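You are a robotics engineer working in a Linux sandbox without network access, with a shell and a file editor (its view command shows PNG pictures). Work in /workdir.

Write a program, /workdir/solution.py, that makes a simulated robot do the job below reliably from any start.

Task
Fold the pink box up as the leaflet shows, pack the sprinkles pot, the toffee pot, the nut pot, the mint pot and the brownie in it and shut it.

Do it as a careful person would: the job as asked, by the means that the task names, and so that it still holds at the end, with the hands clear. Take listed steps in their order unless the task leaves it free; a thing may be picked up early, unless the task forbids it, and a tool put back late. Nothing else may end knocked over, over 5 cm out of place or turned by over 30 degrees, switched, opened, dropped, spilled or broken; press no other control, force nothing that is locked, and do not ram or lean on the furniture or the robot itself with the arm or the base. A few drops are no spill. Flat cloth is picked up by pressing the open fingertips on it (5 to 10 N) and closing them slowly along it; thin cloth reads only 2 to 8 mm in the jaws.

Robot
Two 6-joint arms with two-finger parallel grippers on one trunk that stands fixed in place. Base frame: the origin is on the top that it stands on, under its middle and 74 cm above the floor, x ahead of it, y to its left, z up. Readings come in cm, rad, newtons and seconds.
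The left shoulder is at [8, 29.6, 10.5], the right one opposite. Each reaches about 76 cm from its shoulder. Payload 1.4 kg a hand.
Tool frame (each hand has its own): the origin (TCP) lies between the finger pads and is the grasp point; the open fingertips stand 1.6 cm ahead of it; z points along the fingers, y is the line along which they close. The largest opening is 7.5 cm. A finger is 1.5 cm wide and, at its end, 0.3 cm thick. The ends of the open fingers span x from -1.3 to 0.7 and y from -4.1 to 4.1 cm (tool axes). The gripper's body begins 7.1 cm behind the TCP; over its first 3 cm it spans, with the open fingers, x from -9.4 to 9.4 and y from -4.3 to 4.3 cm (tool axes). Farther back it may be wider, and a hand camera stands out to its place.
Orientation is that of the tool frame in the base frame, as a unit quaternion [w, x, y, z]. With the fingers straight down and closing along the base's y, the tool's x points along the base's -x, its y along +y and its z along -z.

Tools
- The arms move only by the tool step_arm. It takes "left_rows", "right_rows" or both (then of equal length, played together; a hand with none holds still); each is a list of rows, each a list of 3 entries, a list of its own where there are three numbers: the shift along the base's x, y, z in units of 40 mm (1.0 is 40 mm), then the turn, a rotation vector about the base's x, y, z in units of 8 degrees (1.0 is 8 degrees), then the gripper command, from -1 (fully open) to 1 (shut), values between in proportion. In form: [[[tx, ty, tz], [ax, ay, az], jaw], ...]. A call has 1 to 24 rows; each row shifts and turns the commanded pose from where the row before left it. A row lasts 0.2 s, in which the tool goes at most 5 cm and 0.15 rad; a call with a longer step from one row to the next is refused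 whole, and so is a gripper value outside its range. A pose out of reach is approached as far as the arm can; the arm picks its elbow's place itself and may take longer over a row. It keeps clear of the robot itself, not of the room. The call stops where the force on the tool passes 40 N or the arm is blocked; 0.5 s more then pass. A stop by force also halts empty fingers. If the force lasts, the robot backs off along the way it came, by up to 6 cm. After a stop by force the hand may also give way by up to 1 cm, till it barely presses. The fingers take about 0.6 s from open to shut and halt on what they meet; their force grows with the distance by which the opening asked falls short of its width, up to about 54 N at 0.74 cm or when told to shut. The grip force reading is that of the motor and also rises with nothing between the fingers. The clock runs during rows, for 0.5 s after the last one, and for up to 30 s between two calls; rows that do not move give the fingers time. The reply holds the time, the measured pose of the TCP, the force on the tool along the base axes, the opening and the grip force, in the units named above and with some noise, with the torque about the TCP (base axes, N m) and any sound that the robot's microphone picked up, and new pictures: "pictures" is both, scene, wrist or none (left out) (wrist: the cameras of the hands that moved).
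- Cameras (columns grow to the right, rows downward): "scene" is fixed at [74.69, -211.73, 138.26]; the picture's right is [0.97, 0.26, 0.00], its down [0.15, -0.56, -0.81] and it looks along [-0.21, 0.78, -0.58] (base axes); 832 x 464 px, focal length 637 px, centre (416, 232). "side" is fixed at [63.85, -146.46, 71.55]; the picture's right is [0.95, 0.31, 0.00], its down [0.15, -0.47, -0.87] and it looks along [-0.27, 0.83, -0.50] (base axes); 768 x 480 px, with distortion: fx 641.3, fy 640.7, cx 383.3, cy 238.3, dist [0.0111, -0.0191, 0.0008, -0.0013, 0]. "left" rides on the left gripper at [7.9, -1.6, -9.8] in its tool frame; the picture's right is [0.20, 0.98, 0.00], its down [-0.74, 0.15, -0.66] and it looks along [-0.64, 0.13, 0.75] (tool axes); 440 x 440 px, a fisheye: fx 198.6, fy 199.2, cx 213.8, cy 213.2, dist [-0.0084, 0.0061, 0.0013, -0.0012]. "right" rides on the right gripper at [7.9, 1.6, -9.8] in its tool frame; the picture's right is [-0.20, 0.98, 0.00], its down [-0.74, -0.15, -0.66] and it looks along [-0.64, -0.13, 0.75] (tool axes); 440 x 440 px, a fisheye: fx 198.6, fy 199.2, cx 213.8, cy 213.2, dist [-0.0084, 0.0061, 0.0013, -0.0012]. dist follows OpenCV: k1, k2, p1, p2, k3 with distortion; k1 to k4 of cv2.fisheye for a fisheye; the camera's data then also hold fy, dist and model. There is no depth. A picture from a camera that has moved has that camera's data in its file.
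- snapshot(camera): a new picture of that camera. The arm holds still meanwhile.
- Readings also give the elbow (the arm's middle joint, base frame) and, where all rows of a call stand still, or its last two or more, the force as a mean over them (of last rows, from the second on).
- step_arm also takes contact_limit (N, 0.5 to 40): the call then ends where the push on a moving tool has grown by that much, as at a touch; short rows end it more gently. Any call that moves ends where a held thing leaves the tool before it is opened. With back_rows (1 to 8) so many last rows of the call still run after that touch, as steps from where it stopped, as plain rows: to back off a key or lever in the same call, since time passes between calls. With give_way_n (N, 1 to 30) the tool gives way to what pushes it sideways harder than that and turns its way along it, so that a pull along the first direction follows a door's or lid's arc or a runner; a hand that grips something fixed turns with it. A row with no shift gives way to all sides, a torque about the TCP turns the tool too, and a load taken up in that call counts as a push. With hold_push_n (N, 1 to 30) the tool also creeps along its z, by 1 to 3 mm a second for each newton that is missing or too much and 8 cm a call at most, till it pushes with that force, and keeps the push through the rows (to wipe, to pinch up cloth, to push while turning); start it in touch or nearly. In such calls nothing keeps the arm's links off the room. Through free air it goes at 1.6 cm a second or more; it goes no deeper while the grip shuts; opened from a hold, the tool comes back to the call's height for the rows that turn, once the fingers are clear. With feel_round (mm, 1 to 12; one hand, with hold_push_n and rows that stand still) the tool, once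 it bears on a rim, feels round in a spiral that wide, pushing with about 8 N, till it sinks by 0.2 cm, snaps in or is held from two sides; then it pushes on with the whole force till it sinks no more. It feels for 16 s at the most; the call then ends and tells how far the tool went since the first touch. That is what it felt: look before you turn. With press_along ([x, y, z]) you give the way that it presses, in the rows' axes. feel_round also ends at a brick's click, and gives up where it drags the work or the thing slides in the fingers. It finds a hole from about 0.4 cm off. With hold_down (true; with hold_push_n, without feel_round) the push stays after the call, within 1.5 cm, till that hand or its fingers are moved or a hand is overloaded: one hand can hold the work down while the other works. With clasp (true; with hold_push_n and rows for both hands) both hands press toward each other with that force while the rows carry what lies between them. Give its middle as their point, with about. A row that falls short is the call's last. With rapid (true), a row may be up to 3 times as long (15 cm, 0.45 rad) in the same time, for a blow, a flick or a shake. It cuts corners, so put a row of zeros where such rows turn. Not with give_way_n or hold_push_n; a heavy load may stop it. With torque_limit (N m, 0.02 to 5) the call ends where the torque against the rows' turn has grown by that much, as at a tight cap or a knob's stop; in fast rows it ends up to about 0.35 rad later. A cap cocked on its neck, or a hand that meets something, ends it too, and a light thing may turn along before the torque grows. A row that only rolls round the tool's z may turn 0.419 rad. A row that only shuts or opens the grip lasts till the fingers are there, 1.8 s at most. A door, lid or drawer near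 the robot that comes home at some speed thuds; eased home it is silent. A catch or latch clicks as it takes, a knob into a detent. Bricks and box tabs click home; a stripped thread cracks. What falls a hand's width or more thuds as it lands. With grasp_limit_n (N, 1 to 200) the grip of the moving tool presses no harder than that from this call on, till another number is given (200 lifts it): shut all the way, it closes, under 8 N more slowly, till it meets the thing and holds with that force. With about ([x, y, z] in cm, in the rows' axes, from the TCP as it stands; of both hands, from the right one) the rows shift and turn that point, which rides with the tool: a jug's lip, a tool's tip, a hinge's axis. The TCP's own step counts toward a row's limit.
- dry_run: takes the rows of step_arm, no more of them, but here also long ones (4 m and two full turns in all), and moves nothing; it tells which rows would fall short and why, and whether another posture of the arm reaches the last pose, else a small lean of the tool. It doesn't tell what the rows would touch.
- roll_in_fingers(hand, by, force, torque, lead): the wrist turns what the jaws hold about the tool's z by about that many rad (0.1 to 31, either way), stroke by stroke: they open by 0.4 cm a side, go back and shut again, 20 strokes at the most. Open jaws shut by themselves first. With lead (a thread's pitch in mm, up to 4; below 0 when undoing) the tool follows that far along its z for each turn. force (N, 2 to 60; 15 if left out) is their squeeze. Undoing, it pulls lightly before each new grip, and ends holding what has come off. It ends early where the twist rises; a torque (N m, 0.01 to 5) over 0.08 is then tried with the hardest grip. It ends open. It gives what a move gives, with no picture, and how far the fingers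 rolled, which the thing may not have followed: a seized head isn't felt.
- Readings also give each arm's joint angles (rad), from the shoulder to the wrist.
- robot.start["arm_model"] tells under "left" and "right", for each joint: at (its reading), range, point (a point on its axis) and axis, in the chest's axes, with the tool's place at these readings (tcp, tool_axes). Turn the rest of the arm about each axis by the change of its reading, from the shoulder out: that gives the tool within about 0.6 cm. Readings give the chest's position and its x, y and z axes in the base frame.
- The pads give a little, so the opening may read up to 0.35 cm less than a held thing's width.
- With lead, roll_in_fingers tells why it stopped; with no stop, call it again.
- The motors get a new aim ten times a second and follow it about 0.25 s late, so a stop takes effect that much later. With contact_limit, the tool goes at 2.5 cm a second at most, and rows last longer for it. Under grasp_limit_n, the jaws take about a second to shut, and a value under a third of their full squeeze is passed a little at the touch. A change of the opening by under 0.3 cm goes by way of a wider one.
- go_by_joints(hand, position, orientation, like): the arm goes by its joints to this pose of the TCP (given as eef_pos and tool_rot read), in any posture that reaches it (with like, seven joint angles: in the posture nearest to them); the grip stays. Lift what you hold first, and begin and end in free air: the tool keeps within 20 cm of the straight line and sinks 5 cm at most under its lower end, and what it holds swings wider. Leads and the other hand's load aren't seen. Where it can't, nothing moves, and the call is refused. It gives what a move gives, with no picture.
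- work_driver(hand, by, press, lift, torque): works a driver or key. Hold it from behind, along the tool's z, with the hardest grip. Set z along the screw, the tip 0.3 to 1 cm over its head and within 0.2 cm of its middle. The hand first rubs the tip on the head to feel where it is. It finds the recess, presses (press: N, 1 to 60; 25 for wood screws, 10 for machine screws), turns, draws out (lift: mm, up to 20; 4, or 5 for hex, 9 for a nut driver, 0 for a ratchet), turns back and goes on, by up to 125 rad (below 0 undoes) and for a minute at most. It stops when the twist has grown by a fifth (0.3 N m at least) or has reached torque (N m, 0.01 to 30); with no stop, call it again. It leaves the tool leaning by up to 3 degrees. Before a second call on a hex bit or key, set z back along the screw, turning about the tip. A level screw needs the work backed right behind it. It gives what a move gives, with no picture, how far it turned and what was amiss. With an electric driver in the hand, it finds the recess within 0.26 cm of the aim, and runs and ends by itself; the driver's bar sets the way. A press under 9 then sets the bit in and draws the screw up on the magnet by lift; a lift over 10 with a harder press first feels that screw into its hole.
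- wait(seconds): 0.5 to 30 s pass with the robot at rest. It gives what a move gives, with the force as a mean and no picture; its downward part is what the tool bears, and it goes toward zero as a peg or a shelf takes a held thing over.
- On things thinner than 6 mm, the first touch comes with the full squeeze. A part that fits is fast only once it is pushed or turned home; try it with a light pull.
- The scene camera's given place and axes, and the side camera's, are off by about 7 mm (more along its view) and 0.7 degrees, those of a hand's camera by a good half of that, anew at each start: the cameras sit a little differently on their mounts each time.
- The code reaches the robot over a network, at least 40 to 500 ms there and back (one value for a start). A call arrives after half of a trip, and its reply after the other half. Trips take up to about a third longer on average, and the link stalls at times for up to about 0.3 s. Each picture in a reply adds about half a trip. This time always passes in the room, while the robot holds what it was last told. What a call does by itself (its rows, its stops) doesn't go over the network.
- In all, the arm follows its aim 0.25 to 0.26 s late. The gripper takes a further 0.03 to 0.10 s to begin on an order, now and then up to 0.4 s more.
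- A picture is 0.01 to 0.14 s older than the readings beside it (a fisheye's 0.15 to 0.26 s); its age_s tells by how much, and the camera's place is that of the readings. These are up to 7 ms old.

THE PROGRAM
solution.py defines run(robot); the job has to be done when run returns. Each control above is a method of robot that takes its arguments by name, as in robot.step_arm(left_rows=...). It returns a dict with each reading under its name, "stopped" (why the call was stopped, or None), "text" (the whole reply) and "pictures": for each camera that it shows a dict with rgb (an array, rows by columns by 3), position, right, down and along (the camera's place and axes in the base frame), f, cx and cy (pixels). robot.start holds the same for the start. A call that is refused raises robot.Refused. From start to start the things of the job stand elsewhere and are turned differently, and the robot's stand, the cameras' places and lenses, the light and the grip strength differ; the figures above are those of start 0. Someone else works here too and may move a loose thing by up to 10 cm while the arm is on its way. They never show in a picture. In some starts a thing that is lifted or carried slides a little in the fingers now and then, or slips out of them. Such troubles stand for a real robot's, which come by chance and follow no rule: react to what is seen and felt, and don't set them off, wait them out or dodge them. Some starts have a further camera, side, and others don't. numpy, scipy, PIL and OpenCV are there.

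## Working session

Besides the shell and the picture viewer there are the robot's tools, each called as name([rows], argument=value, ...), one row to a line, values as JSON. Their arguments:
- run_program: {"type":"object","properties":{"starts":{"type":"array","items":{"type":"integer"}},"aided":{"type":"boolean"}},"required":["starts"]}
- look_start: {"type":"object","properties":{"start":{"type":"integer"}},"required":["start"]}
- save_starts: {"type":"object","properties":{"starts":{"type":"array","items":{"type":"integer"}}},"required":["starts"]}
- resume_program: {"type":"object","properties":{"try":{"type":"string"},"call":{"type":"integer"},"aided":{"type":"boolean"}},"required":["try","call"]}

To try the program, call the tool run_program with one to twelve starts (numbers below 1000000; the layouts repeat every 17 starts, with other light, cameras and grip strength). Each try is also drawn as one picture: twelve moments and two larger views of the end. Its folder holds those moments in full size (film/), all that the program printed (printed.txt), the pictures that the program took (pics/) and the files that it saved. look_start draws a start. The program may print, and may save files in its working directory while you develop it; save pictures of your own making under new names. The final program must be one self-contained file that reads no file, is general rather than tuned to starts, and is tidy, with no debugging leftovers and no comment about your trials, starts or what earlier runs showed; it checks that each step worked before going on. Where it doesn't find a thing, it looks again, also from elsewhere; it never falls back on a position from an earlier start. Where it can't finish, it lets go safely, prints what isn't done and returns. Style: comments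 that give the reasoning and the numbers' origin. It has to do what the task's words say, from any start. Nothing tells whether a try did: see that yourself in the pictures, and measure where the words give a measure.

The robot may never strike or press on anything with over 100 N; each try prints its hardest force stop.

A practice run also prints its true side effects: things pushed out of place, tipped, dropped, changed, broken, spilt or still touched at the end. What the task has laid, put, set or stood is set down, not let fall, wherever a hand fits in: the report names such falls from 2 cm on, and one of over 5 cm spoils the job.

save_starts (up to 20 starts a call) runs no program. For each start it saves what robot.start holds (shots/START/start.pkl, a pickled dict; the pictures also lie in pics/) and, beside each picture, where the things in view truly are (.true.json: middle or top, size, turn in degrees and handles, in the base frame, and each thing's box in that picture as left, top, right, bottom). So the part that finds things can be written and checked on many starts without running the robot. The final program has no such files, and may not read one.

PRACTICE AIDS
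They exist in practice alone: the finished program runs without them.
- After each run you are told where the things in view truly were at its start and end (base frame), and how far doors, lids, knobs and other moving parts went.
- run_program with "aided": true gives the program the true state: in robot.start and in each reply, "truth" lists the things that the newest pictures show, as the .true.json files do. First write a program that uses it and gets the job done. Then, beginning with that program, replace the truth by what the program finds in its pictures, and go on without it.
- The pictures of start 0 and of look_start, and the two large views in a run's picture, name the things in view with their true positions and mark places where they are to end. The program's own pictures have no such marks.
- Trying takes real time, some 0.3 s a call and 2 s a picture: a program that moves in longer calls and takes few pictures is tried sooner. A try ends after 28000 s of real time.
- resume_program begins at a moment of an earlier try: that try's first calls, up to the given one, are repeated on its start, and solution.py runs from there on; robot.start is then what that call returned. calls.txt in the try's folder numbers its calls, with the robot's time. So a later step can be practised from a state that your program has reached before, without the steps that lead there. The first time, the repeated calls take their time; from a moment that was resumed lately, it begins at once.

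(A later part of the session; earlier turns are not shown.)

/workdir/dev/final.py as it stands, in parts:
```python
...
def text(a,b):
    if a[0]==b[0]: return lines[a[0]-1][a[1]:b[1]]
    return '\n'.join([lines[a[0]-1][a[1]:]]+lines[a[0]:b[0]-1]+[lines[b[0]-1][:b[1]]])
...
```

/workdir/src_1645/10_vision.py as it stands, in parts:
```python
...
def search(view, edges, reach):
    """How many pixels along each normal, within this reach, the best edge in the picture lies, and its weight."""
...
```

run_program(starts=[170,172,174,176,184])

```text
start 170: the program ran to its end; ended at 1394 s after 686 calls; force stops 0; side effects: none; picture: runs/088_start170/film.png
truly, at the start (base frame, cm): pink box middle [26.3, -39.1, 0.2], turned 55.0 degrees; sprinkles pot middle [42.8, -24.3, 1.4], turned -168.0 degrees; pink box inside top [26.2, -39.0, 0.3], turned 55.0 degrees; toffee pot middle [24.5, -3.5, 1.4], turned -76.0 degrees; nut pot middle [48.5, -54.1, 1.4], turned 12.0 degrees; mint pot middle [44.2, -69.0, 1.4], turned -23.0 degrees; brownie middle [56.0, -42.5, 1.2], turned -126.0 degrees; pink box left side middle [19.8, -48.2, 0.2], turned to 0.0 degrees (shut 90.0, open 0.0); pink box left back ear middle [10.3, -41.5, 0.2], turned to 0.0 degrees (shut 90.0, open 0.0); pink box left front ear middle [29.4, -55.0, 0.2], turned to -0.0 degrees (shut 90.0, open 0.0); black shaft seal middle [28.3, 15.6, 0.7], turned -43.0 degrees; pink box back wall middle [16.7, -32.3, 0.2], turned to -0.0 degrees (shut 90.0, open 0.0); pink box front wall middle [35.9, -45.8, 0.2], turned to -0.0 degrees (shut 90.0, open 0.0); pink box wall top middle [38.2, -47.5, 0.2], turned to -0.0 degrees (shut 90.0, open 0.0); pink box left lid wing middle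 [1.4, -33.9, 0.2], turned to 0.0 degrees (shut 90.0, open 0.0); pink box inner wall middle [40.6, -49.2, 0.2], turned to -0.0 degrees (shut 90.0, open 0.0)
truly, at the end (base frame, cm): pink box middle [33.3, -37.6, 0.2], turned 32.0 degrees; sprinkles pot middle [32.3, -42.7, 1.7], turned 87.0 degrees; pink box inside top [33.2, -37.5, 0.3], turned 32.0 degrees; toffee pot middle [27.5, -35.7, 1.7], turned -177.0 degrees; nut pot middle [35.0, -32.0, 1.7], turned 111.0 degrees; mint pot middle [38.8, -38.7, 1.7], turned 48.0 degrees; brownie middle [33.1, -37.2, 1.5], turned 167.0 degrees; pink box lid middle [32.9, -37.0, 5.1], turned to 93.6 degrees (shut 90.0, open 0.0); pink box wall top middle [38.0, -45.1, 5.3], turned to 79.0 degrees (shut 90.0, open 0.0); pink box left lid wing middle [26.3, -41.5, 3.1], turned to 95.2 degrees (shut 90.0, open 0.0); pink box right lid wing middle [39.8, -33.0, 3.1], turned to 96.9 degrees (shut 90.0, open 0.0); pink box lid flap middle [37.6, -44.4, 2.8], turned to 86.2 degrees (shut 90.0, open 0.0); pink box left side middle [26.0, -42.2, 2.7], turned to 89.8 degrees (shut 90.0, open 0.0); pink box inner wall middle [37.8, -44.8, 2.9], turned to 100.1 degrees (shut 90.0, open 0.0); pink box right side middle [40.7, -33.0, 2.7], turned to 89.6 degrees (shut 90.0, open 0.0); pink box back wall middle [28.4, -29.8, 2.7], turned to 87.7 degrees (shut 90.0, open 0.0)
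truly, parts that move: pink box left side turns from 90 (shut) to 0 (open) degrees: 0 at the start, -0.1 to 137.8 on the way, 89.8 at the end; pink box left back ear turns from 90 (shut) to 0 (open) degrees: 0 at the start, -6.5 to 172 on the way, 90.4 at the end; pink box left front ear turns from 90 (shut) to 0 (open) degrees: -0 at the start, -7.1 to 172 on the way, 89.6 at the end; pink box back wall turns from 90 (shut) to 0 (open) degrees: -0 at the start, -2.3 to 90.5 on the way, 87.7 at the end; pink box front wall turns from 90 (shut) to 0 (open) degrees: -0 at the start, -0 to 90.7 on the way, 89.6 at the end; pink box wall top turns from 90 (shut) to 0 (open) degrees: -0 at the start, -0 to 95.5 on the way, 79 at the end; pink box left lid wing turns from 90 (shut) to 0 (open) degrees: 0 at the start, 0 to 169.7 on the way, 95.2 at the end; pink box inner wall turns from 90 (shut) to 0 (open) degrees: -0 at the start, -0 to 109.1 on the way, 100.1 at the end
move_thing was stopped: the jaws have missed a pot
Done: the box is folded, packed and shut.

start 172: the program ran to its end; ended at 1344 s after 708 calls; force stops 0; side effects: none; picture: runs/088_start172/film.png
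truly, at the start (base frame, cm): pink box middle [30.5, -24.3, 0.2], turned 56.0 degrees; sprinkles pot middle [34.8, -53.0, 1.4], turned -60.0 degrees; pink box inside top [30.4, -24.2, 0.3], turned 56.0 degrees; toffee pot middle [22.9, 6.5, 1.4], turned 92.0 degrees; nut pot middle [63.5, -57.9, 1.4], turned -28.0 degrees; mint pot middle [49.3, -52.5, 1.4], turned 53.0 degrees; brownie middle [54.3, -47.4, 1.2], turned 122.0 degrees; black shaft seal middle [28.3, 15.6, 0.7], turned -43.0 degrees; pink box left side middle [24.2, -33.5, 0.2], turned to 0.0 degrees (shut 90.0, open 0.0); pink box left front ear middle [33.9, -40.2, 0.2], turned to -0.0 degrees (shut 90.0, open 0.0); pink box left back ear middle [14.6, -26.9, 0.2], turned to 0.0 degrees (shut 90.0, open 0.0); pink box right lid wing middle [17.1, -2.7, 0.2], turned to 0.0 degrees (shut 90.0, open 0.0); pink box front wall middle [40.2, -30.9, 0.2], turned to -0.0 degrees (shut 90.0, open 0.0); pink box wall top middle [42.6, -32.6, 0.2], turned to -0.0 degrees (shut 90.0, open 0.0); pink box inner wall middle [44.9, -34.2, 0.2], turned to 0.0 degrees (shut 90.0, open 0.0); pink box left lid wing middle [5.6, -19.5, 0.2], turned to 0.0 degrees (shut 90.0, open 0.0)
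truly, at the end (base frame, cm): pink box middle [33.0, -37.3, 0.2], turned 31.0 degrees; sprinkles pot middle [34.6, -31.3, 1.7], turned 67.0 degrees; pink box inside top [32.9, -37.2, 0.3], turned 31.0 degrees; toffee pot middle [27.3, -35.6, 1.7], turned -10.0 degrees; nut pot middle [38.6, -38.6, 1.7], turned 1.0 degrees; mint pot middle [31.5, -42.5, 1.7], turned -68.0 degrees; brownie middle [33.3, -37.0, 1.5], turned 76.0 degrees; pink box lid middle [32.6, -36.8, 5.4], turned to 91.4 degrees (shut 90.0, open 0.0); pink box right lid wing middle [39.5, -33.0, 3.4], turned to 101.0 degrees (shut 90.0, open 0.0); pink box wall top middle [37.6, -44.9, 5.3], turned to 79.1 degrees (shut 90.0, open 0.0); pink box left lid wing middle [25.9, -41.2, 3.4], turned to 93.1 degrees (shut 90.0, open 0.0); pink box lid flap middle [37.1, -44.2, 3.4], turned to 88.3 degrees (shut 90.0, open 0.0); pink box back wall middle [28.2, -29.4, 2.7], turned to 87.8 degrees (shut 90.0, open 0.0); pink box right side middle [40.4, -32.9, 2.7], turned to 89.2 degrees (shut 90.0, open 0.0); pink box left side middle [25.5, -41.8, 2.7], turned to 89.2 degrees (shut 90.0, open 0.0); pink box inner wall middle [37.4, -44.6, 2.9], turned to 100.0 degrees (shut 90.0, open 0.0)
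truly, parts that move: pink box left side turns from 90 (shut) to 0 (open) degrees: 0 at the start, -0.1 to 138.4 on the way, 89.2 at the end; pink box left front ear turns from 90 (shut) to 0 (open) degrees: -0 at the start, -9.9 to 172 on the way, 89.6 at the end; pink box left back ear turns from 90 (shut) to 0 (open) degrees: 0 at the start, -9 to 172 on the way, 90.4 at the end; pink box right lid wing turns from 90 (shut) to 0 (open) degrees: 0 at the start, 0 to 171.2 on the way, 101 at the end; pink box front wall turns from 90 (shut) to 0 (open) degrees: -0 at the start, -0 to 90.7 on the way, 89.5 at the end; pink box wall top turns from 90 (shut) to 0 (open) degrees: -0 at the start, -0 to 96.5 on the way, 79.1 at the end; pink box inner wall turns from 90 (shut) to 0 (open) degrees: 0 at the start, 0 to 111 on the way, 100 at the end; pink box left lid wing turns from 90 (shut) to 0 (open) degrees: 0 at the start, 0 to 168.1 on the way, 93.1 at the end
Done: the box is folded, packed and shut.

start 174: the program ran to its end; ended at 1861 s after 949 calls; force stops 1, the hardest at 42 N; side effects: none; picture: runs/088_start174/film.png
truly, at the start (base frame, cm): pink box middle [21.2, -21.1, 0.2], turned 47.0 degrees; sprinkles pot middle [50.4, -45.2, 1.4], turned 98.0 degrees; pink box inside top [21.1, -21.0, 0.3], turned 47.0 degrees; toffee pot middle [18.2, 1.6, 1.4], turned 178.0 degrees; nut pot middle [37.9, -56.3, 1.4], turned -170.0 degrees; mint pot middle [43.0, -49.7, 1.4], turned -138.0 degrees; brownie middle [51.9, -26.7, 1.2], turned 58.0 degrees; pink box left front ear middle [22.2, -37.3, 0.2], turned to -0.0 degrees (shut 90.0, open 0.0); pink box left side middle [13.6, -29.4, 0.2], turned to 0.0 degrees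 (shut 90.0, open 0.0); pink box inner wall middle [34.0, -33.0, 0.2], turned to 0.0 degrees (shut 90.0, open 0.0); pink box wall top middle [31.9, -31.0, 0.2], turned to -0.0 degrees (shut 90.0, open 0.0); pink box front wall middle [29.8, -29.1, 0.2], turned to -0.0 degrees (shut 90.0, open 0.0); black shaft seal middle [21.2, 22.6, 0.7], turned -43.0 degrees; box leaflet middle [39.7, 4.1, 13.3], turned -37.0 degrees; pink box left back ear middle [5.0, -21.5, 0.2], turned to 0.0 degrees (shut 90.0, open 0.0); pink box right front ear middle [37.4, -20.9, 0.2], turned to -0.0 degrees (shut 90.0, open 0.0)
truly, at the end (base frame, cm): pink box middle [33.6, -36.8, 0.2], turned 30.0 degrees; sprinkles pot middle [27.5, -34.8, 1.7], turned 146.0 degrees; pink box inside top [33.5, -36.7, 0.3], turned 30.0 degrees; toffee pot middle [39.3, -38.2, 1.7], turned 53.0 degrees; nut pot middle [35.2, -31.7, 1.7], turned -82.0 degrees; mint pot middle [31.9, -42.1, 1.7], turned 27.0 degrees; brownie middle [33.5, -36.3, 1.5], turned 73.0 degrees; pink box lid middle [33.3, -36.3, 4.9], turned to 92.4 degrees (shut 90.0, open 0.0); pink box wall top middle [38.0, -44.5, 5.3], turned to 79.6 degrees (shut 90.0, open 0.0); pink box right lid wing middle [40.4, -32.6, 2.9], turned to 97.1 degrees (shut 90.0, open 0.0); pink box left lid wing middle [26.6, -40.6, 2.9], turned to 97.3 degrees (shut 90.0, open 0.0); pink box right side middle [41.1, -32.5, 2.7], turned to 89.5 degrees (shut 90.0, open 0.0); pink box inner wall middle [37.8, -44.1, 2.9], turned to 99.5 degrees (shut 90.0, open 0.0); pink box lid flap middle [37.7, -43.8, 2.5], turned to 87.8 degrees (shut 90.0, open 0.0); pink box left side middle [26.1, -41.1, 2.7], turned to 89.5 degrees (shut 90.0, open 0.0);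 pink box back wall middle [29.0, -28.9, 2.7], turned to 89.7 degrees (shut 90.0, open 0.0)
truly, parts that move: pink box left front ear turns from 90 (shut) to 0 (open) degrees: -0 at the start, -5.6 to 172 on the way, 89.6 at the end; pink box left side turns from 90 (shut) to 0 (open) degrees: 0 at the start, -0.1 to 137 on the way, 89.5 at the end; pink box inner wall turns from 90 (shut) to 0 (open) degrees: 0 at the start, 0 to 108.4 on the way, 99.5 at the end; pink box wall top turns from 90 (shut) to 0 (open) degrees: -0 at the start, -0 to 97 on the way, 79.6 at the end; pink box front wall turns from 90 (shut) to 0 (open) degrees: -0 at the start, -0.8 to 90.7 on the way, 89.5 at the end; pink box left back ear turns from 90 (shut) to 0 (open) degrees: 0 at the start, -5.2 to 172 on the way, 89.6 at the end; pink box right front ear turns from 90 (shut) to 0 (open) degrees: -0 at the start, -7.4 to 172 on the way, 89.6 at the end; pink box right side turns from 90 (shut) to 0 (open) degrees: 0 at the start, -0.2 to 138.5 on the way, 89.5 at the end
move_thing was stopped: stopped in row 9 (right hand): the held thing left the tool; the commanded pose is now the measured one
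fold_side was stopped: stopped in row 15 (right hand): the force on the tool passed its limit at 42 N (the readings are from after the stop); the commanded pose is now the measured one
Done: the box is folded, packed and shut.

start 176: the program ran to its end; ended at 1412 s after 716 calls; force stops 0; side effects: none; picture: runs/088_start176/film.png
truly, at the start (base frame, cm): pink box middle [26.8, -35.0, 0.2], turned 29.0 degrees; sprinkles pot middle [69.1, -41.8, 1.4], turned 131.0 degrees; pink box inside top [26.7, -34.9, 0.3], turned 29.0 degrees; toffee pot middle [23.9, 0.9, 1.4], turned 123.0 degrees; nut pot middle [61.3, -36.6, 1.4], turned -108.0 degrees; mint pot middle [58.0, -59.2, 1.4], turned 119.0 degrees; brownie middle [47.4, -53.4, 1.2], turned 48.0 degrees; pink box left front ear middle [22.8, -50.7, 0.2], turned to -0.0 degrees (shut 90.0, open 0.0); pink box left side middle [17.0, -40.5, 0.2], turned to 0.0 degrees (shut 90.0, open 0.0); black shaft seal middle [28.3, 15.6, 0.7], turned -43.0 degrees; pink box front wall middle [32.5, -45.2, 0.2], turned to -0.0 degrees (shut 90.0, open 0.0); pink box wall top middle [34.0, -47.7, 0.2], turned to -0.0 degrees (shut 90.0, open 0.0); pink box inner wall middle [35.4, -50.2, 0.2], turned to 0.0 degrees (shut 90.0, open 0.0); pink box left back ear middle [11.3, -30.3, 0.2], turned to 0.0 degrees (shut 90.0, open 0.0); pink box back wall middle [21.0, -24.8, 0.2], turned to -0.0 degrees (shut 90.0, open 0.0); pink box right front ear middle [42.3, -39.8, 0.2], turned to -0.0 degrees (shut 90.0, open 0.0)
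truly, at the end (base frame, cm): pink box middle [32.5, -36.3, 0.2], turned 31.0 degrees; sprinkles pot middle [38.0, -37.5, 1.7], turned 126.0 degrees; pink box inside top [32.4, -36.1, 0.3], turned 31.0 degrees; toffee pot middle [26.7, -34.4, 1.7], turned 28.0 degrees; nut pot middle [34.3, -30.5, 1.7], turned 26.0 degrees; mint pot middle [31.0, -41.2, 1.7], turned -37.0 degrees; brownie middle [32.0, -36.1, 1.5], turned 77.0 degrees; pink box lid middle [32.1, -35.7, 5.4], turned to 91.4 degrees (shut 90.0, open 0.0); pink box wall top middle [37.1, -43.8, 5.3], turned to 79.7 degrees (shut 90.0, open 0.0); pink box right lid wing middle [39.1, -31.8, 3.4], turned to 96.2 degrees (shut 90.0, open 0.0); pink box left lid wing middle [25.4, -40.2, 3.4], turned to 93.1 degrees (shut 90.0, open 0.0); pink box lid flap middle [36.6, -43.1, 3.5], turned to 88.2 degrees (shut 90.0, open 0.0); pink box right side middle [39.9, -31.7, 2.7], turned to 89.5 degrees (shut 90.0, open 0.0); pink box inner wall middle [36.9, -43.5, 2.9], turned to 99.4 degrees (shut 90.0, open 0.0); pink box left side middle [25.1, -40.8, 2.7], turned to 89.5 degrees (shut 90.0, open 0.0); pink box back wall middle [27.6, -28.4, 2.7], turned to 87.5 degrees (shut 90.0, open 0.0)
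truly, parts that move: pink box left front ear turns from 90 (shut) to 0 (open) degrees: -0 at the start, -9.8 to 172 on the way, 89.6 at the end; pink box left side turns from 90 (shut) to 0 (open) degrees: 0 at the start, -0.1 to 138.3 on the way, 89.5 at the end; pink box front wall turns from 90 (shut) to 0 (open) degrees: -0 at the start, -0 to 90.7 on the way, 89.5 at the end; pink box wall top turns from 90 (shut) to 0 (open) degrees: -0 at the start, -0 to 95.6 on the way, 79.7 at the end; pink box inner wall turns from 90 (shut) to 0 (open) degrees: 0 at the start, 0 to 108.2 on the way, 99.4 at the end; pink box left back ear turns from 90 (shut) to 0 (open) degrees: 0 at the start, -8.7 to 172 on the way, 90.5 at the end; pink box back wall turns from 90 (shut) to 0 (open) degrees: -0 at the start, -2.2 to 90.5 on the way, 87.5 at the end; pink box right front ear turns from 90 (shut) to 0 (open) degrees: -0 at the start, -10.2 to 172 on the way, 89.6 at the end
put_in was stopped: the jaws have missed a brownie
Done: the box is folded, packed and shut.

start 184: the program ran to its end; ended at 1402 s after 741 calls; force stops 0; side effects: none; picture: runs/088_start184/film.png
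truly, at the start (base frame, cm): pink box middle [25.5, -36.9, 0.2], turned 43.0 degrees; sprinkles pot middle [61.8, -51.4, 1.4], turned 30.0 degrees; pink box inside top [25.4, -36.8, 0.3], turned 43.0 degrees; toffee pot middle [16.4, 4.0, 1.4], turned 137.0 degrees; nut pot middle [53.0, -45.7, 1.4], turned 173.0 degrees; mint pot middle [53.4, -63.7, 1.4], turned 171.0 degrees; brownie middle [65.1, -35.9, 1.2], turned 168.0 degrees; pink box left side middle [17.3, -44.6, 0.2], turned to 0.0 degrees (shut 90.0, open 0.0); pink box left front ear middle [25.4, -53.1, 0.2], turned to -0.0 degrees (shut 90.0, open 0.0); black shaft seal middle [28.3, 15.6, 0.7], turned -43.0 degrees; pink box left back ear middle [9.3, -36.1, 0.2], turned to 0.0 degrees (shut 90.0, open 0.0); pink box front wall middle [33.5, -45.4, 0.2], turned to -0.0 degrees (shut 90.0, open 0.0); pink box wall top middle [35.5, -47.5, 0.2], turned to -0.0 degrees (shut 90.0, open 0.0); pink box inner wall middle [37.5, -49.6, 0.2], turned to 0.0 degrees (shut 90.0, open 0.0); pink box back wall middle [17.4, -28.4, 0.2], turned to -0.0 degrees (shut 90.0, open 0.0); pink box left lid wing middle [2.1, -27.0, 0.2], turned to 0.0 degrees (shut 90.0, open 0.0)
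truly, at the end (base frame, cm): pink box middle [31.2, -37.5, 0.2], turned 32.0 degrees; sprinkles pot middle [37.0, -38.5, 1.7], turned 45.0 degrees; pink box inside top [31.1, -37.3, 0.3], turned 32.0 degrees; toffee pot middle [25.4, -35.8, 1.7], turned -81.0 degrees; nut pot middle [32.8, -32.0, 1.7], turned -102.0 degrees; mint pot middle [30.0, -42.9, 1.7], turned 120.0 degrees; brownie middle [30.7, -37.1, 1.5], turned 167.0 degrees; pink box lid middle [30.8, -36.9, 5.4], turned to 91.3 degrees (shut 90.0, open 0.0); pink box left lid wing middle [24.3, -41.4, 3.5], turned to 96.9 degrees (shut 90.0, open 0.0); pink box wall top middle [35.9, -44.9, 5.3], turned to 79.7 degrees (shut 90.0, open 0.0); pink box right lid wing middle [37.9, -32.8, 3.4], turned to 91.9 degrees (shut 90.0, open 0.0); pink box lid flap middle [35.5, -44.2, 3.5], turned to 88.2 degrees (shut 90.0, open 0.0); pink box left side middle [23.9, -42.1, 2.7], turned to 89.8 degrees (shut 90.0, open 0.0); pink box back wall middle [26.2, -29.6, 2.7], turned to 87.5 degrees (shut 90.0, open 0.0); pink box right side middle [38.5, -32.8, 2.7], turned to 89.4 degrees (shut 90.0, open 0.0); pink box inner wall middle [35.7, -44.6, 2.9], turned to 99.4 degrees (shut 90.0, open 0.0)
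truly, parts that move: pink box left side turns from 90 (shut) to 0 (open) degrees: 0 at the start, 0 to 138.1 on the way, 89.8 at the end; pink box left front ear turns from 90 (shut) to 0 (open) degrees: -0 at the start, -9.7 to 172 on the way, 89.6 at the end; pink box left back ear turns from 90 (shut) to 0 (open) degrees: 0 at the start, -8.5 to 172 on the way, 89.8 at the end; pink box front wall turns from 90 (shut) to 0 (open) degrees: -0 at the start, -0 to 90.7 on the way, 89.5 at the end; pink box wall top turns from 90 (shut) to 0 (open) degrees: -0 at the start, -0 to 87.7 on the way, 79.7 at the end; pink box inner wall turns from 90 (shut) to 0 (open) degrees: 0 at the start, 0 to 111.6 on the way, 99.4 at the end; pink box back wall turns from 90 (shut) to 0 (open) degrees: -0 at the start, -13.8 to 90.5 on the way, 87.5 at the end; pink box left lid wing turns from 90 (shut) to 0 (open) degrees: 0 at the start, 0 to 168 on the way, 96.9 at the end
put_in was stopped: the jaws have missed a brownie
Done: the box is folded, packed and shut.
```

```bash
cd /workdir && python3 - <<'P'
import glob,re
from PIL import Image, ImageDraw
runs=sorted(glob.glob('runs/087_*')+glob.glob('runs/088_*'))
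W=Image.new('RGB',(5*360,2*360))
for k,r in enumerate(runs):
    ps=sorted(glob.glob(r+'/pics/*.png'),key=lambda p:int(re.search(r'(\d+)_\w+\.png',p).group(1)))
    im=Image.open(ps[-3]).convert('RGB').resize((360,360)); ImageDraw.Draw(im).text((4,4),r[5:],fill='yellow')
    W.paste(im,(k%5*360,k//5*360))
W.save('m.png')
P
grep -n -B12 -A6 -i "force" runs/088_start174/calls.txt | cut -c1-220 | head -60; head -5 runs/088_start174/calls.txt | cut -c1-250; ls runs/088_start174
```

```text
1 4.2 s step_arm
2 5.1 s step_arm
3 7.1 s step_arm
4 8.0 s step_arm
5 11.1 s step_arm
calls.txt
film
film.png
pics
printed.txt
solution.py
```

View /workdir/m.png

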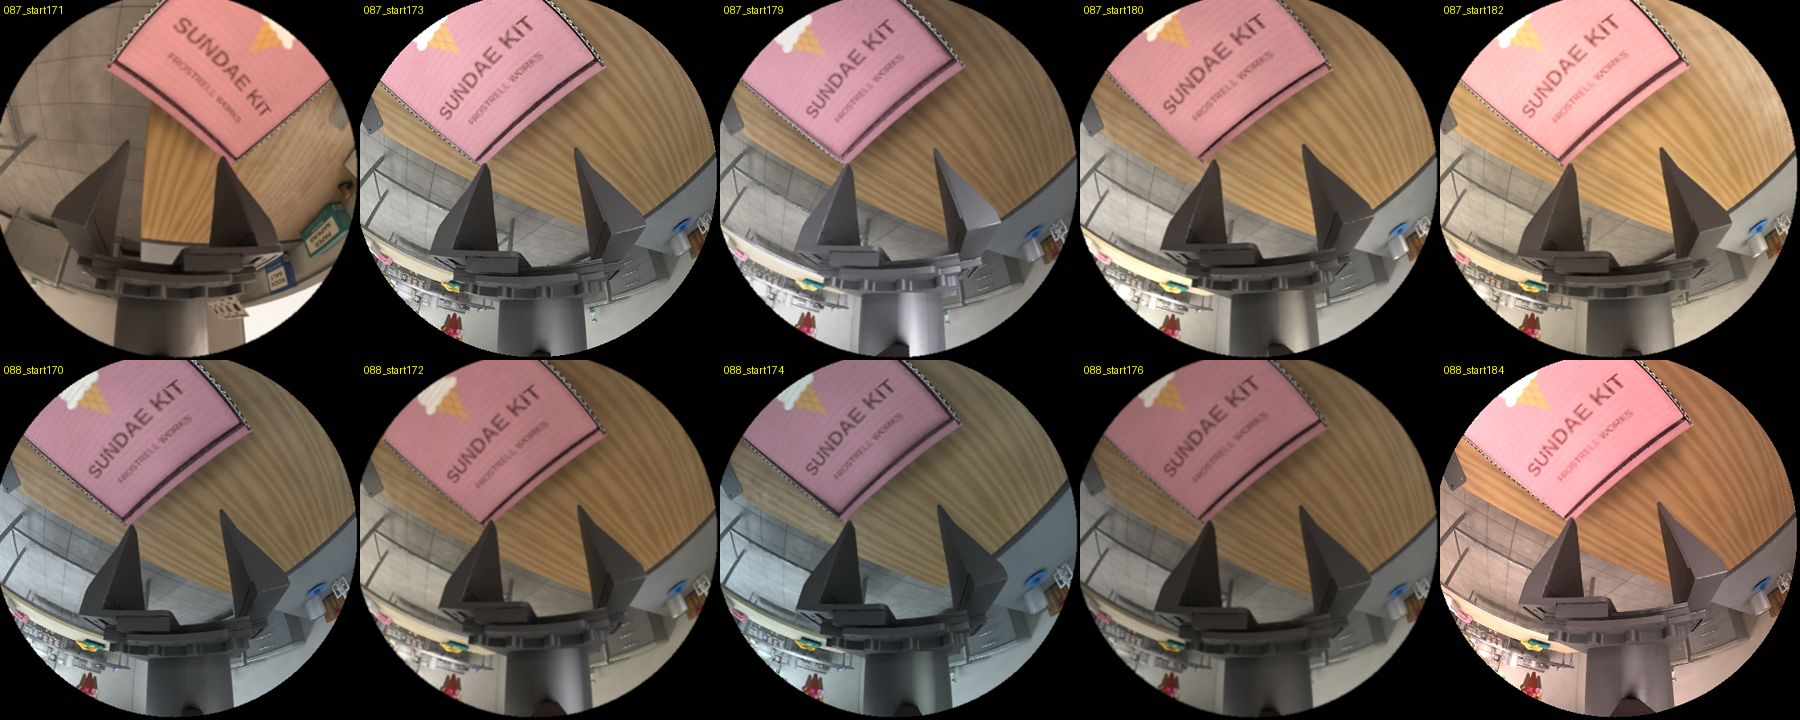

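View /workdir/runs/088_start174/film.png

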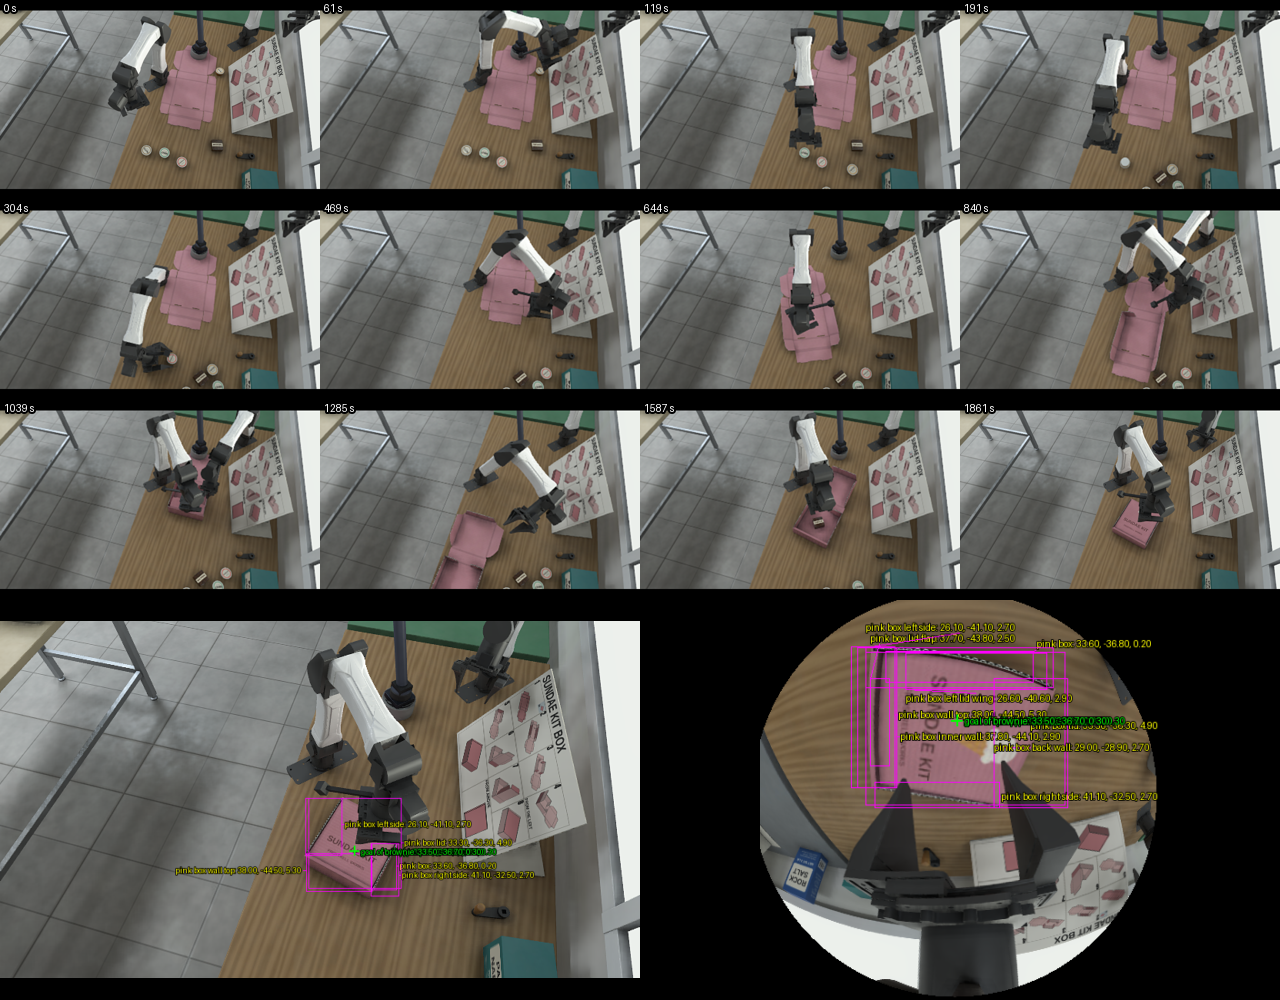

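```bash
cd /workdir && grep -n "fold_side" runs/086_start168/log.txt | cut -c1-230 | head -50; grep -n "fold_side" runs/086_start164/log.txt | cut -c1-230 | head -24
```

```text
192:plan fold_side:1413 0 0.13
193:#184r fold_side:1418  t=386 box[-14.51  -1.85   6.18] err[ 0.   -0.01  0.33] r[-0.3 -0.1 -0. ] F[ 1. -0.  1.] o=3.94/4.00 g=0.1  
194:#185r fold_side:1418  t=387 box[-13.95  -1.96   5.36] err[-0.12  0.13  0.2 ] r[ 0.1 -0.1  0.1] F[-0.  0.  1.] o=3.94/4.00 g=0.1  
195:#186r fold_side:1418  t=388 box[-13.87  -2.16   5.11] err[-0.16  0.07  0.14] r[0.1 0.2 0.2] F[1. 1. 1.] o=3.94/4.00 g=0.0  
196:#187r fold_side:1419  t=390 box[-11.82  -2.51   3.1 ] err[-0.16  0.5   0.18] r[ 1.3 -0.1  0.4] F[-6.  1.  5.] o=3.94/4.00 g=0.2  
197:#188r fold_side:1420  t=392 box[-11.55  -2.86   3.73] err[0.31 0.04 0.46] r[ 0.3 -1.8 -0.6] F[2. 1. 2.] o=0.25/0.00 g=48.8  
198:#190r fold_side:1421  t=401 box[-9.63 -2.7   5.07] err[-0.95  0.2   0.42] r[ 0.1  3.  -1.4] F[ 0.  4. 17.] o=0.26/0.00 g=33.9  
199:#191r fold_side:1422  t=402 box[-9.01 -2.77  4.67] err[-0.33  0.13  0.02] r[ 0.3  0.6 -0.7] F[-0.  1.  1.] o=3.0/3.00 g=0.6  
200:#192r fold_side:1423  t=404 box[-9.52 -1.95  9.32] err[-0.43 -0.45 -0.18] r[-0.7  0.9 -0.7] F[ 0.  0. -1.] o=3.0/3.00 g=0.1  
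204:plan fold_side:1413 0 0.12
205:#198r fold_side:1418  t=423 box[14.5  -1.89  5.69] err[-0.17 -0.05 -0.  ] r[-1.1  0.1 -0. ] F[-2.  3. -1.] o=3.98/4.00 g=0.0  
206:#199r fold_side:1418  t=425 box[13.67 -1.93  5.02] err[-0.32  0.16  0.02] r[ 0.2  0.7 -0.1] F[ 2. -1.  0.] o=3.98/4.00 g=0.0  
207:#200r fold_side:1418  t=426 box[13.95 -2.22  5.04] err[-0.36  0.04  0.05] r[-0.2  0.7 -0.2] F[-1.  0. -0.] o=3.98/4.00 g=0.1  
208:#201r fold_side:1419  t=428 box[12.06 -2.67  2.9 ] err[-0.2   0.37 -0.04] r[ 0.9  0.4 -0.5] F[ 4. -0.  1.] o=3.98/4.00 g=0.1  
209:#202r fold_side:1420  t=429 box[12.3  -2.9   3.18] err[ 0.    0.04 -0.26] r[ 0.1 -0.4 -0. ] F[ 2. -1. -1.] o=1.01/0.00 g=0.2  
210:#203r fold_side:1421  t=434 box[ 6.16 -2.57  5.83] err[0. 0. 0.] r[0. 0. 0.] F[-0.  2.  5.] o=0.23/0.00 g=31.6 stopped in row 14 (right hand): the force on the tool passed its limit at 43 N (the readings are from after th 
211:fold_side was stopped: stopped in row 14 (right hand): the force on the tool passed its limit at 43 N (the readings are from after the stop); the commanded pose is now the measured one
212:FAILED Stopped('stopped in row 14 (right hand): the force on the tool passed its limit at 43 N (the readings are from after the stop); the commanded pose is now the measured one') ['fold_side:1421', 'move:666']
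221:plan fold_side:1413 0 0.13
222:#214r fold_side:1418  t=461 box[13.01 -1.61  7.49] err[-0.15  0.23  0.28] r[0.7 0.1 0.3] F[-0. -0.  0.] o=3.98/4.00 g=0.0  
223:#215r fold_side:1418  t=462 box[12.49 -1.78  6.65] err[0.01 0.32 0.13] r[ 0.5 -0.3 -0.3] F[0. 0. 1.] o=3.98/4.00 g=0.0  
224:#216r fold_side:1418  t=464 box[12.49 -2.16  6.37] err[ 0.03  0.26 -0.02] r[ 0.5 -0.1 -0.5] F[-2.  2.  0.] o=3.98/4.00 g=0.1  
225:#217r fold_side:1419  t=465 box[10.4  -2.8   4.33] err[-0.01  0.4  -0.01] r[ 0.9 -0.1 -0.5] F[ 3. -2. -1.] o=3.98/4.00 g=0.0  
226:#218r fold_side:1420  t=467 box[11.95 -3.12  3.34] err[-0.01 -0.02  0.  ] r[ 0.2 -0.   0.4] F[-3.  1.  0.] o=0.2/0.00 g=60.2  
227:#220r fold_side:1421  t=476 box[ 9.28 -2.76  4.69] err[ 0.49  0.33 -0.02] r[ 0.9 -2.   1.1] F[-0.  3.  2.] o=0.22/0.00 g=34.3  
228:#221r fold_side:1422  t=478 box[ 8.91 -2.86  4.63] err[ 0.12  0.24 -0.08] r[ 0.8 -0.4  0.2] F[-0.  2. -1.] o=3.0/3.00 g=0.1  
229:#222r fold_side:1423  t=479 box[ 9.34 -2.21  9.29] err[ 0.31 -0.62 -0.17] r[-0.8 -0.7  0.8] F[-0. -1. -2.] o=3.0/3.00 g=0.1  
195:plan fold_side:1413 0 0.13
196:#196r fold_side:1418  t=383 box[-14.92  -1.84   6.03] err[-0.22  0.01  0.36] r[-1.  -0.1  0.1] F[1. 2. 0.] o=3.99/4.00 g=0.1  
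197:#197r fold_side:1418  t=384 box[-14.19  -1.94   5.26] err[-0.17  0.17  0.27] r[ 0.1 -0.4  0.3] F[-1.  0.  1.] o=3.99/4.00 g=0.1  
198:#198r fold_side:1418  t=385 box[-14.08  -2.16   4.86] err[-0.24  0.12  0.13] r[ 0.3 -0.5  0.4] F[-3. -1. -1.] o=3.99/4.00 g=0.1  
199:#199r fold_side:1419  t=387 box[-12.12  -2.49   3.03] err[-0.33  0.58  0.36] r[ 1.2 -0.3  0.2] F[-6.  1.  5.] o=3.97/4.00 g=0.1  
200:#200r fold_side:1420  t=388 box[-11.44  -2.88   3.74] err[0.37 0.08 0.54] r[ 0.6 -2.  -0.4] F[-2. -1.  1.] o=0.29/0.00 g=37.0  
201:#202r fold_side:1421  t=397 box[-9.64 -2.74  5.14] err[-1.    0.23  0.55] r[ 0.9  3.  -1.2] F[-1.  5. 16.] o=0.22/0.00 g=33.7  
202:#203r fold_side:1422  t=399 box[-8.91 -2.88  4.73] err[-0.26  0.13  0.13] r[ 0.3  0.6 -0.3] F[1. 0. 0.] o=3.02/3.00 g=0.3  
203:#204r fold_side:1423  t=400 box[-9.38 -2.18  9.38] err[-0.4  -0.56 -0.2 ] r[-0.7  0.7 -0.6] F[ 1. -0. -1.] o=3.02/3.00 g=0.1  
207:plan fold_side:1413 0 0.13
208:#210r fold_side:1418  t=419 box[14.27 -1.96  6.03] err[-0.31 -0.11  0.24] r[-0.8  0.2 -0.2] F[-2.  2. -1.] o=4.03/4.00 g=0.1  
209:#211r fold_side:1418  t=420 box[13.58 -2.04  5.3 ] err[-0.32  0.07  0.2 ] r[ 0.2  0.4 -0.3] F[ 2. -1. -0.] o=4.03/4.00 g=0.1  
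210:#212r fold_side:1418  t=421 box[13.87 -2.2   5.18] err[-0.35 -0.03  0.28] r[ 0.2  0.3 -0.2] F[-1.  1.  0.] o=4.03/4.00 g=0.1  
211:#213r fold_side:1419  t=423 box[11.97 -2.52  2.98] err[-0.2   0.43  0.13] r[ 0.9  0.3 -0.3] F[4. 1. 2.] o=4.03/4.00 g=0.0  
212:#214r fold_side:1420  t=424 box[11.71 -2.73  3.68] err[-0.6   0.12  0.42] r[0.7 1.5 0.4] F[-2.  1.  0.] o=0.28/0.00 g=37.5  
213:#216r fold_side:1421  t=433 box[ 9.7  -2.57  5.17] err[0.57 0.29 0.52] r[ 0.5 -3.1  1.3] F[-0.  3. 16.] o=0.19/0.00 g=34.2  
214:#217r fold_side:1422  t=435 box[ 9.09 -2.77  4.84] err[-0.05  0.13  0.17] r[ 0.5 -0.2  0.4] F[ 2. -0.  1.] o=3.02/3.00 g=0.2  
215:#218r fold_side:1423  t=436 box[ 9.18 -2.06  9.63] err[-0.   -0.54 -0.05] r[-0.8 -0.5  0.4] F[ 0. -0. -2.] o=3.03/3.00 g=0.0  
```

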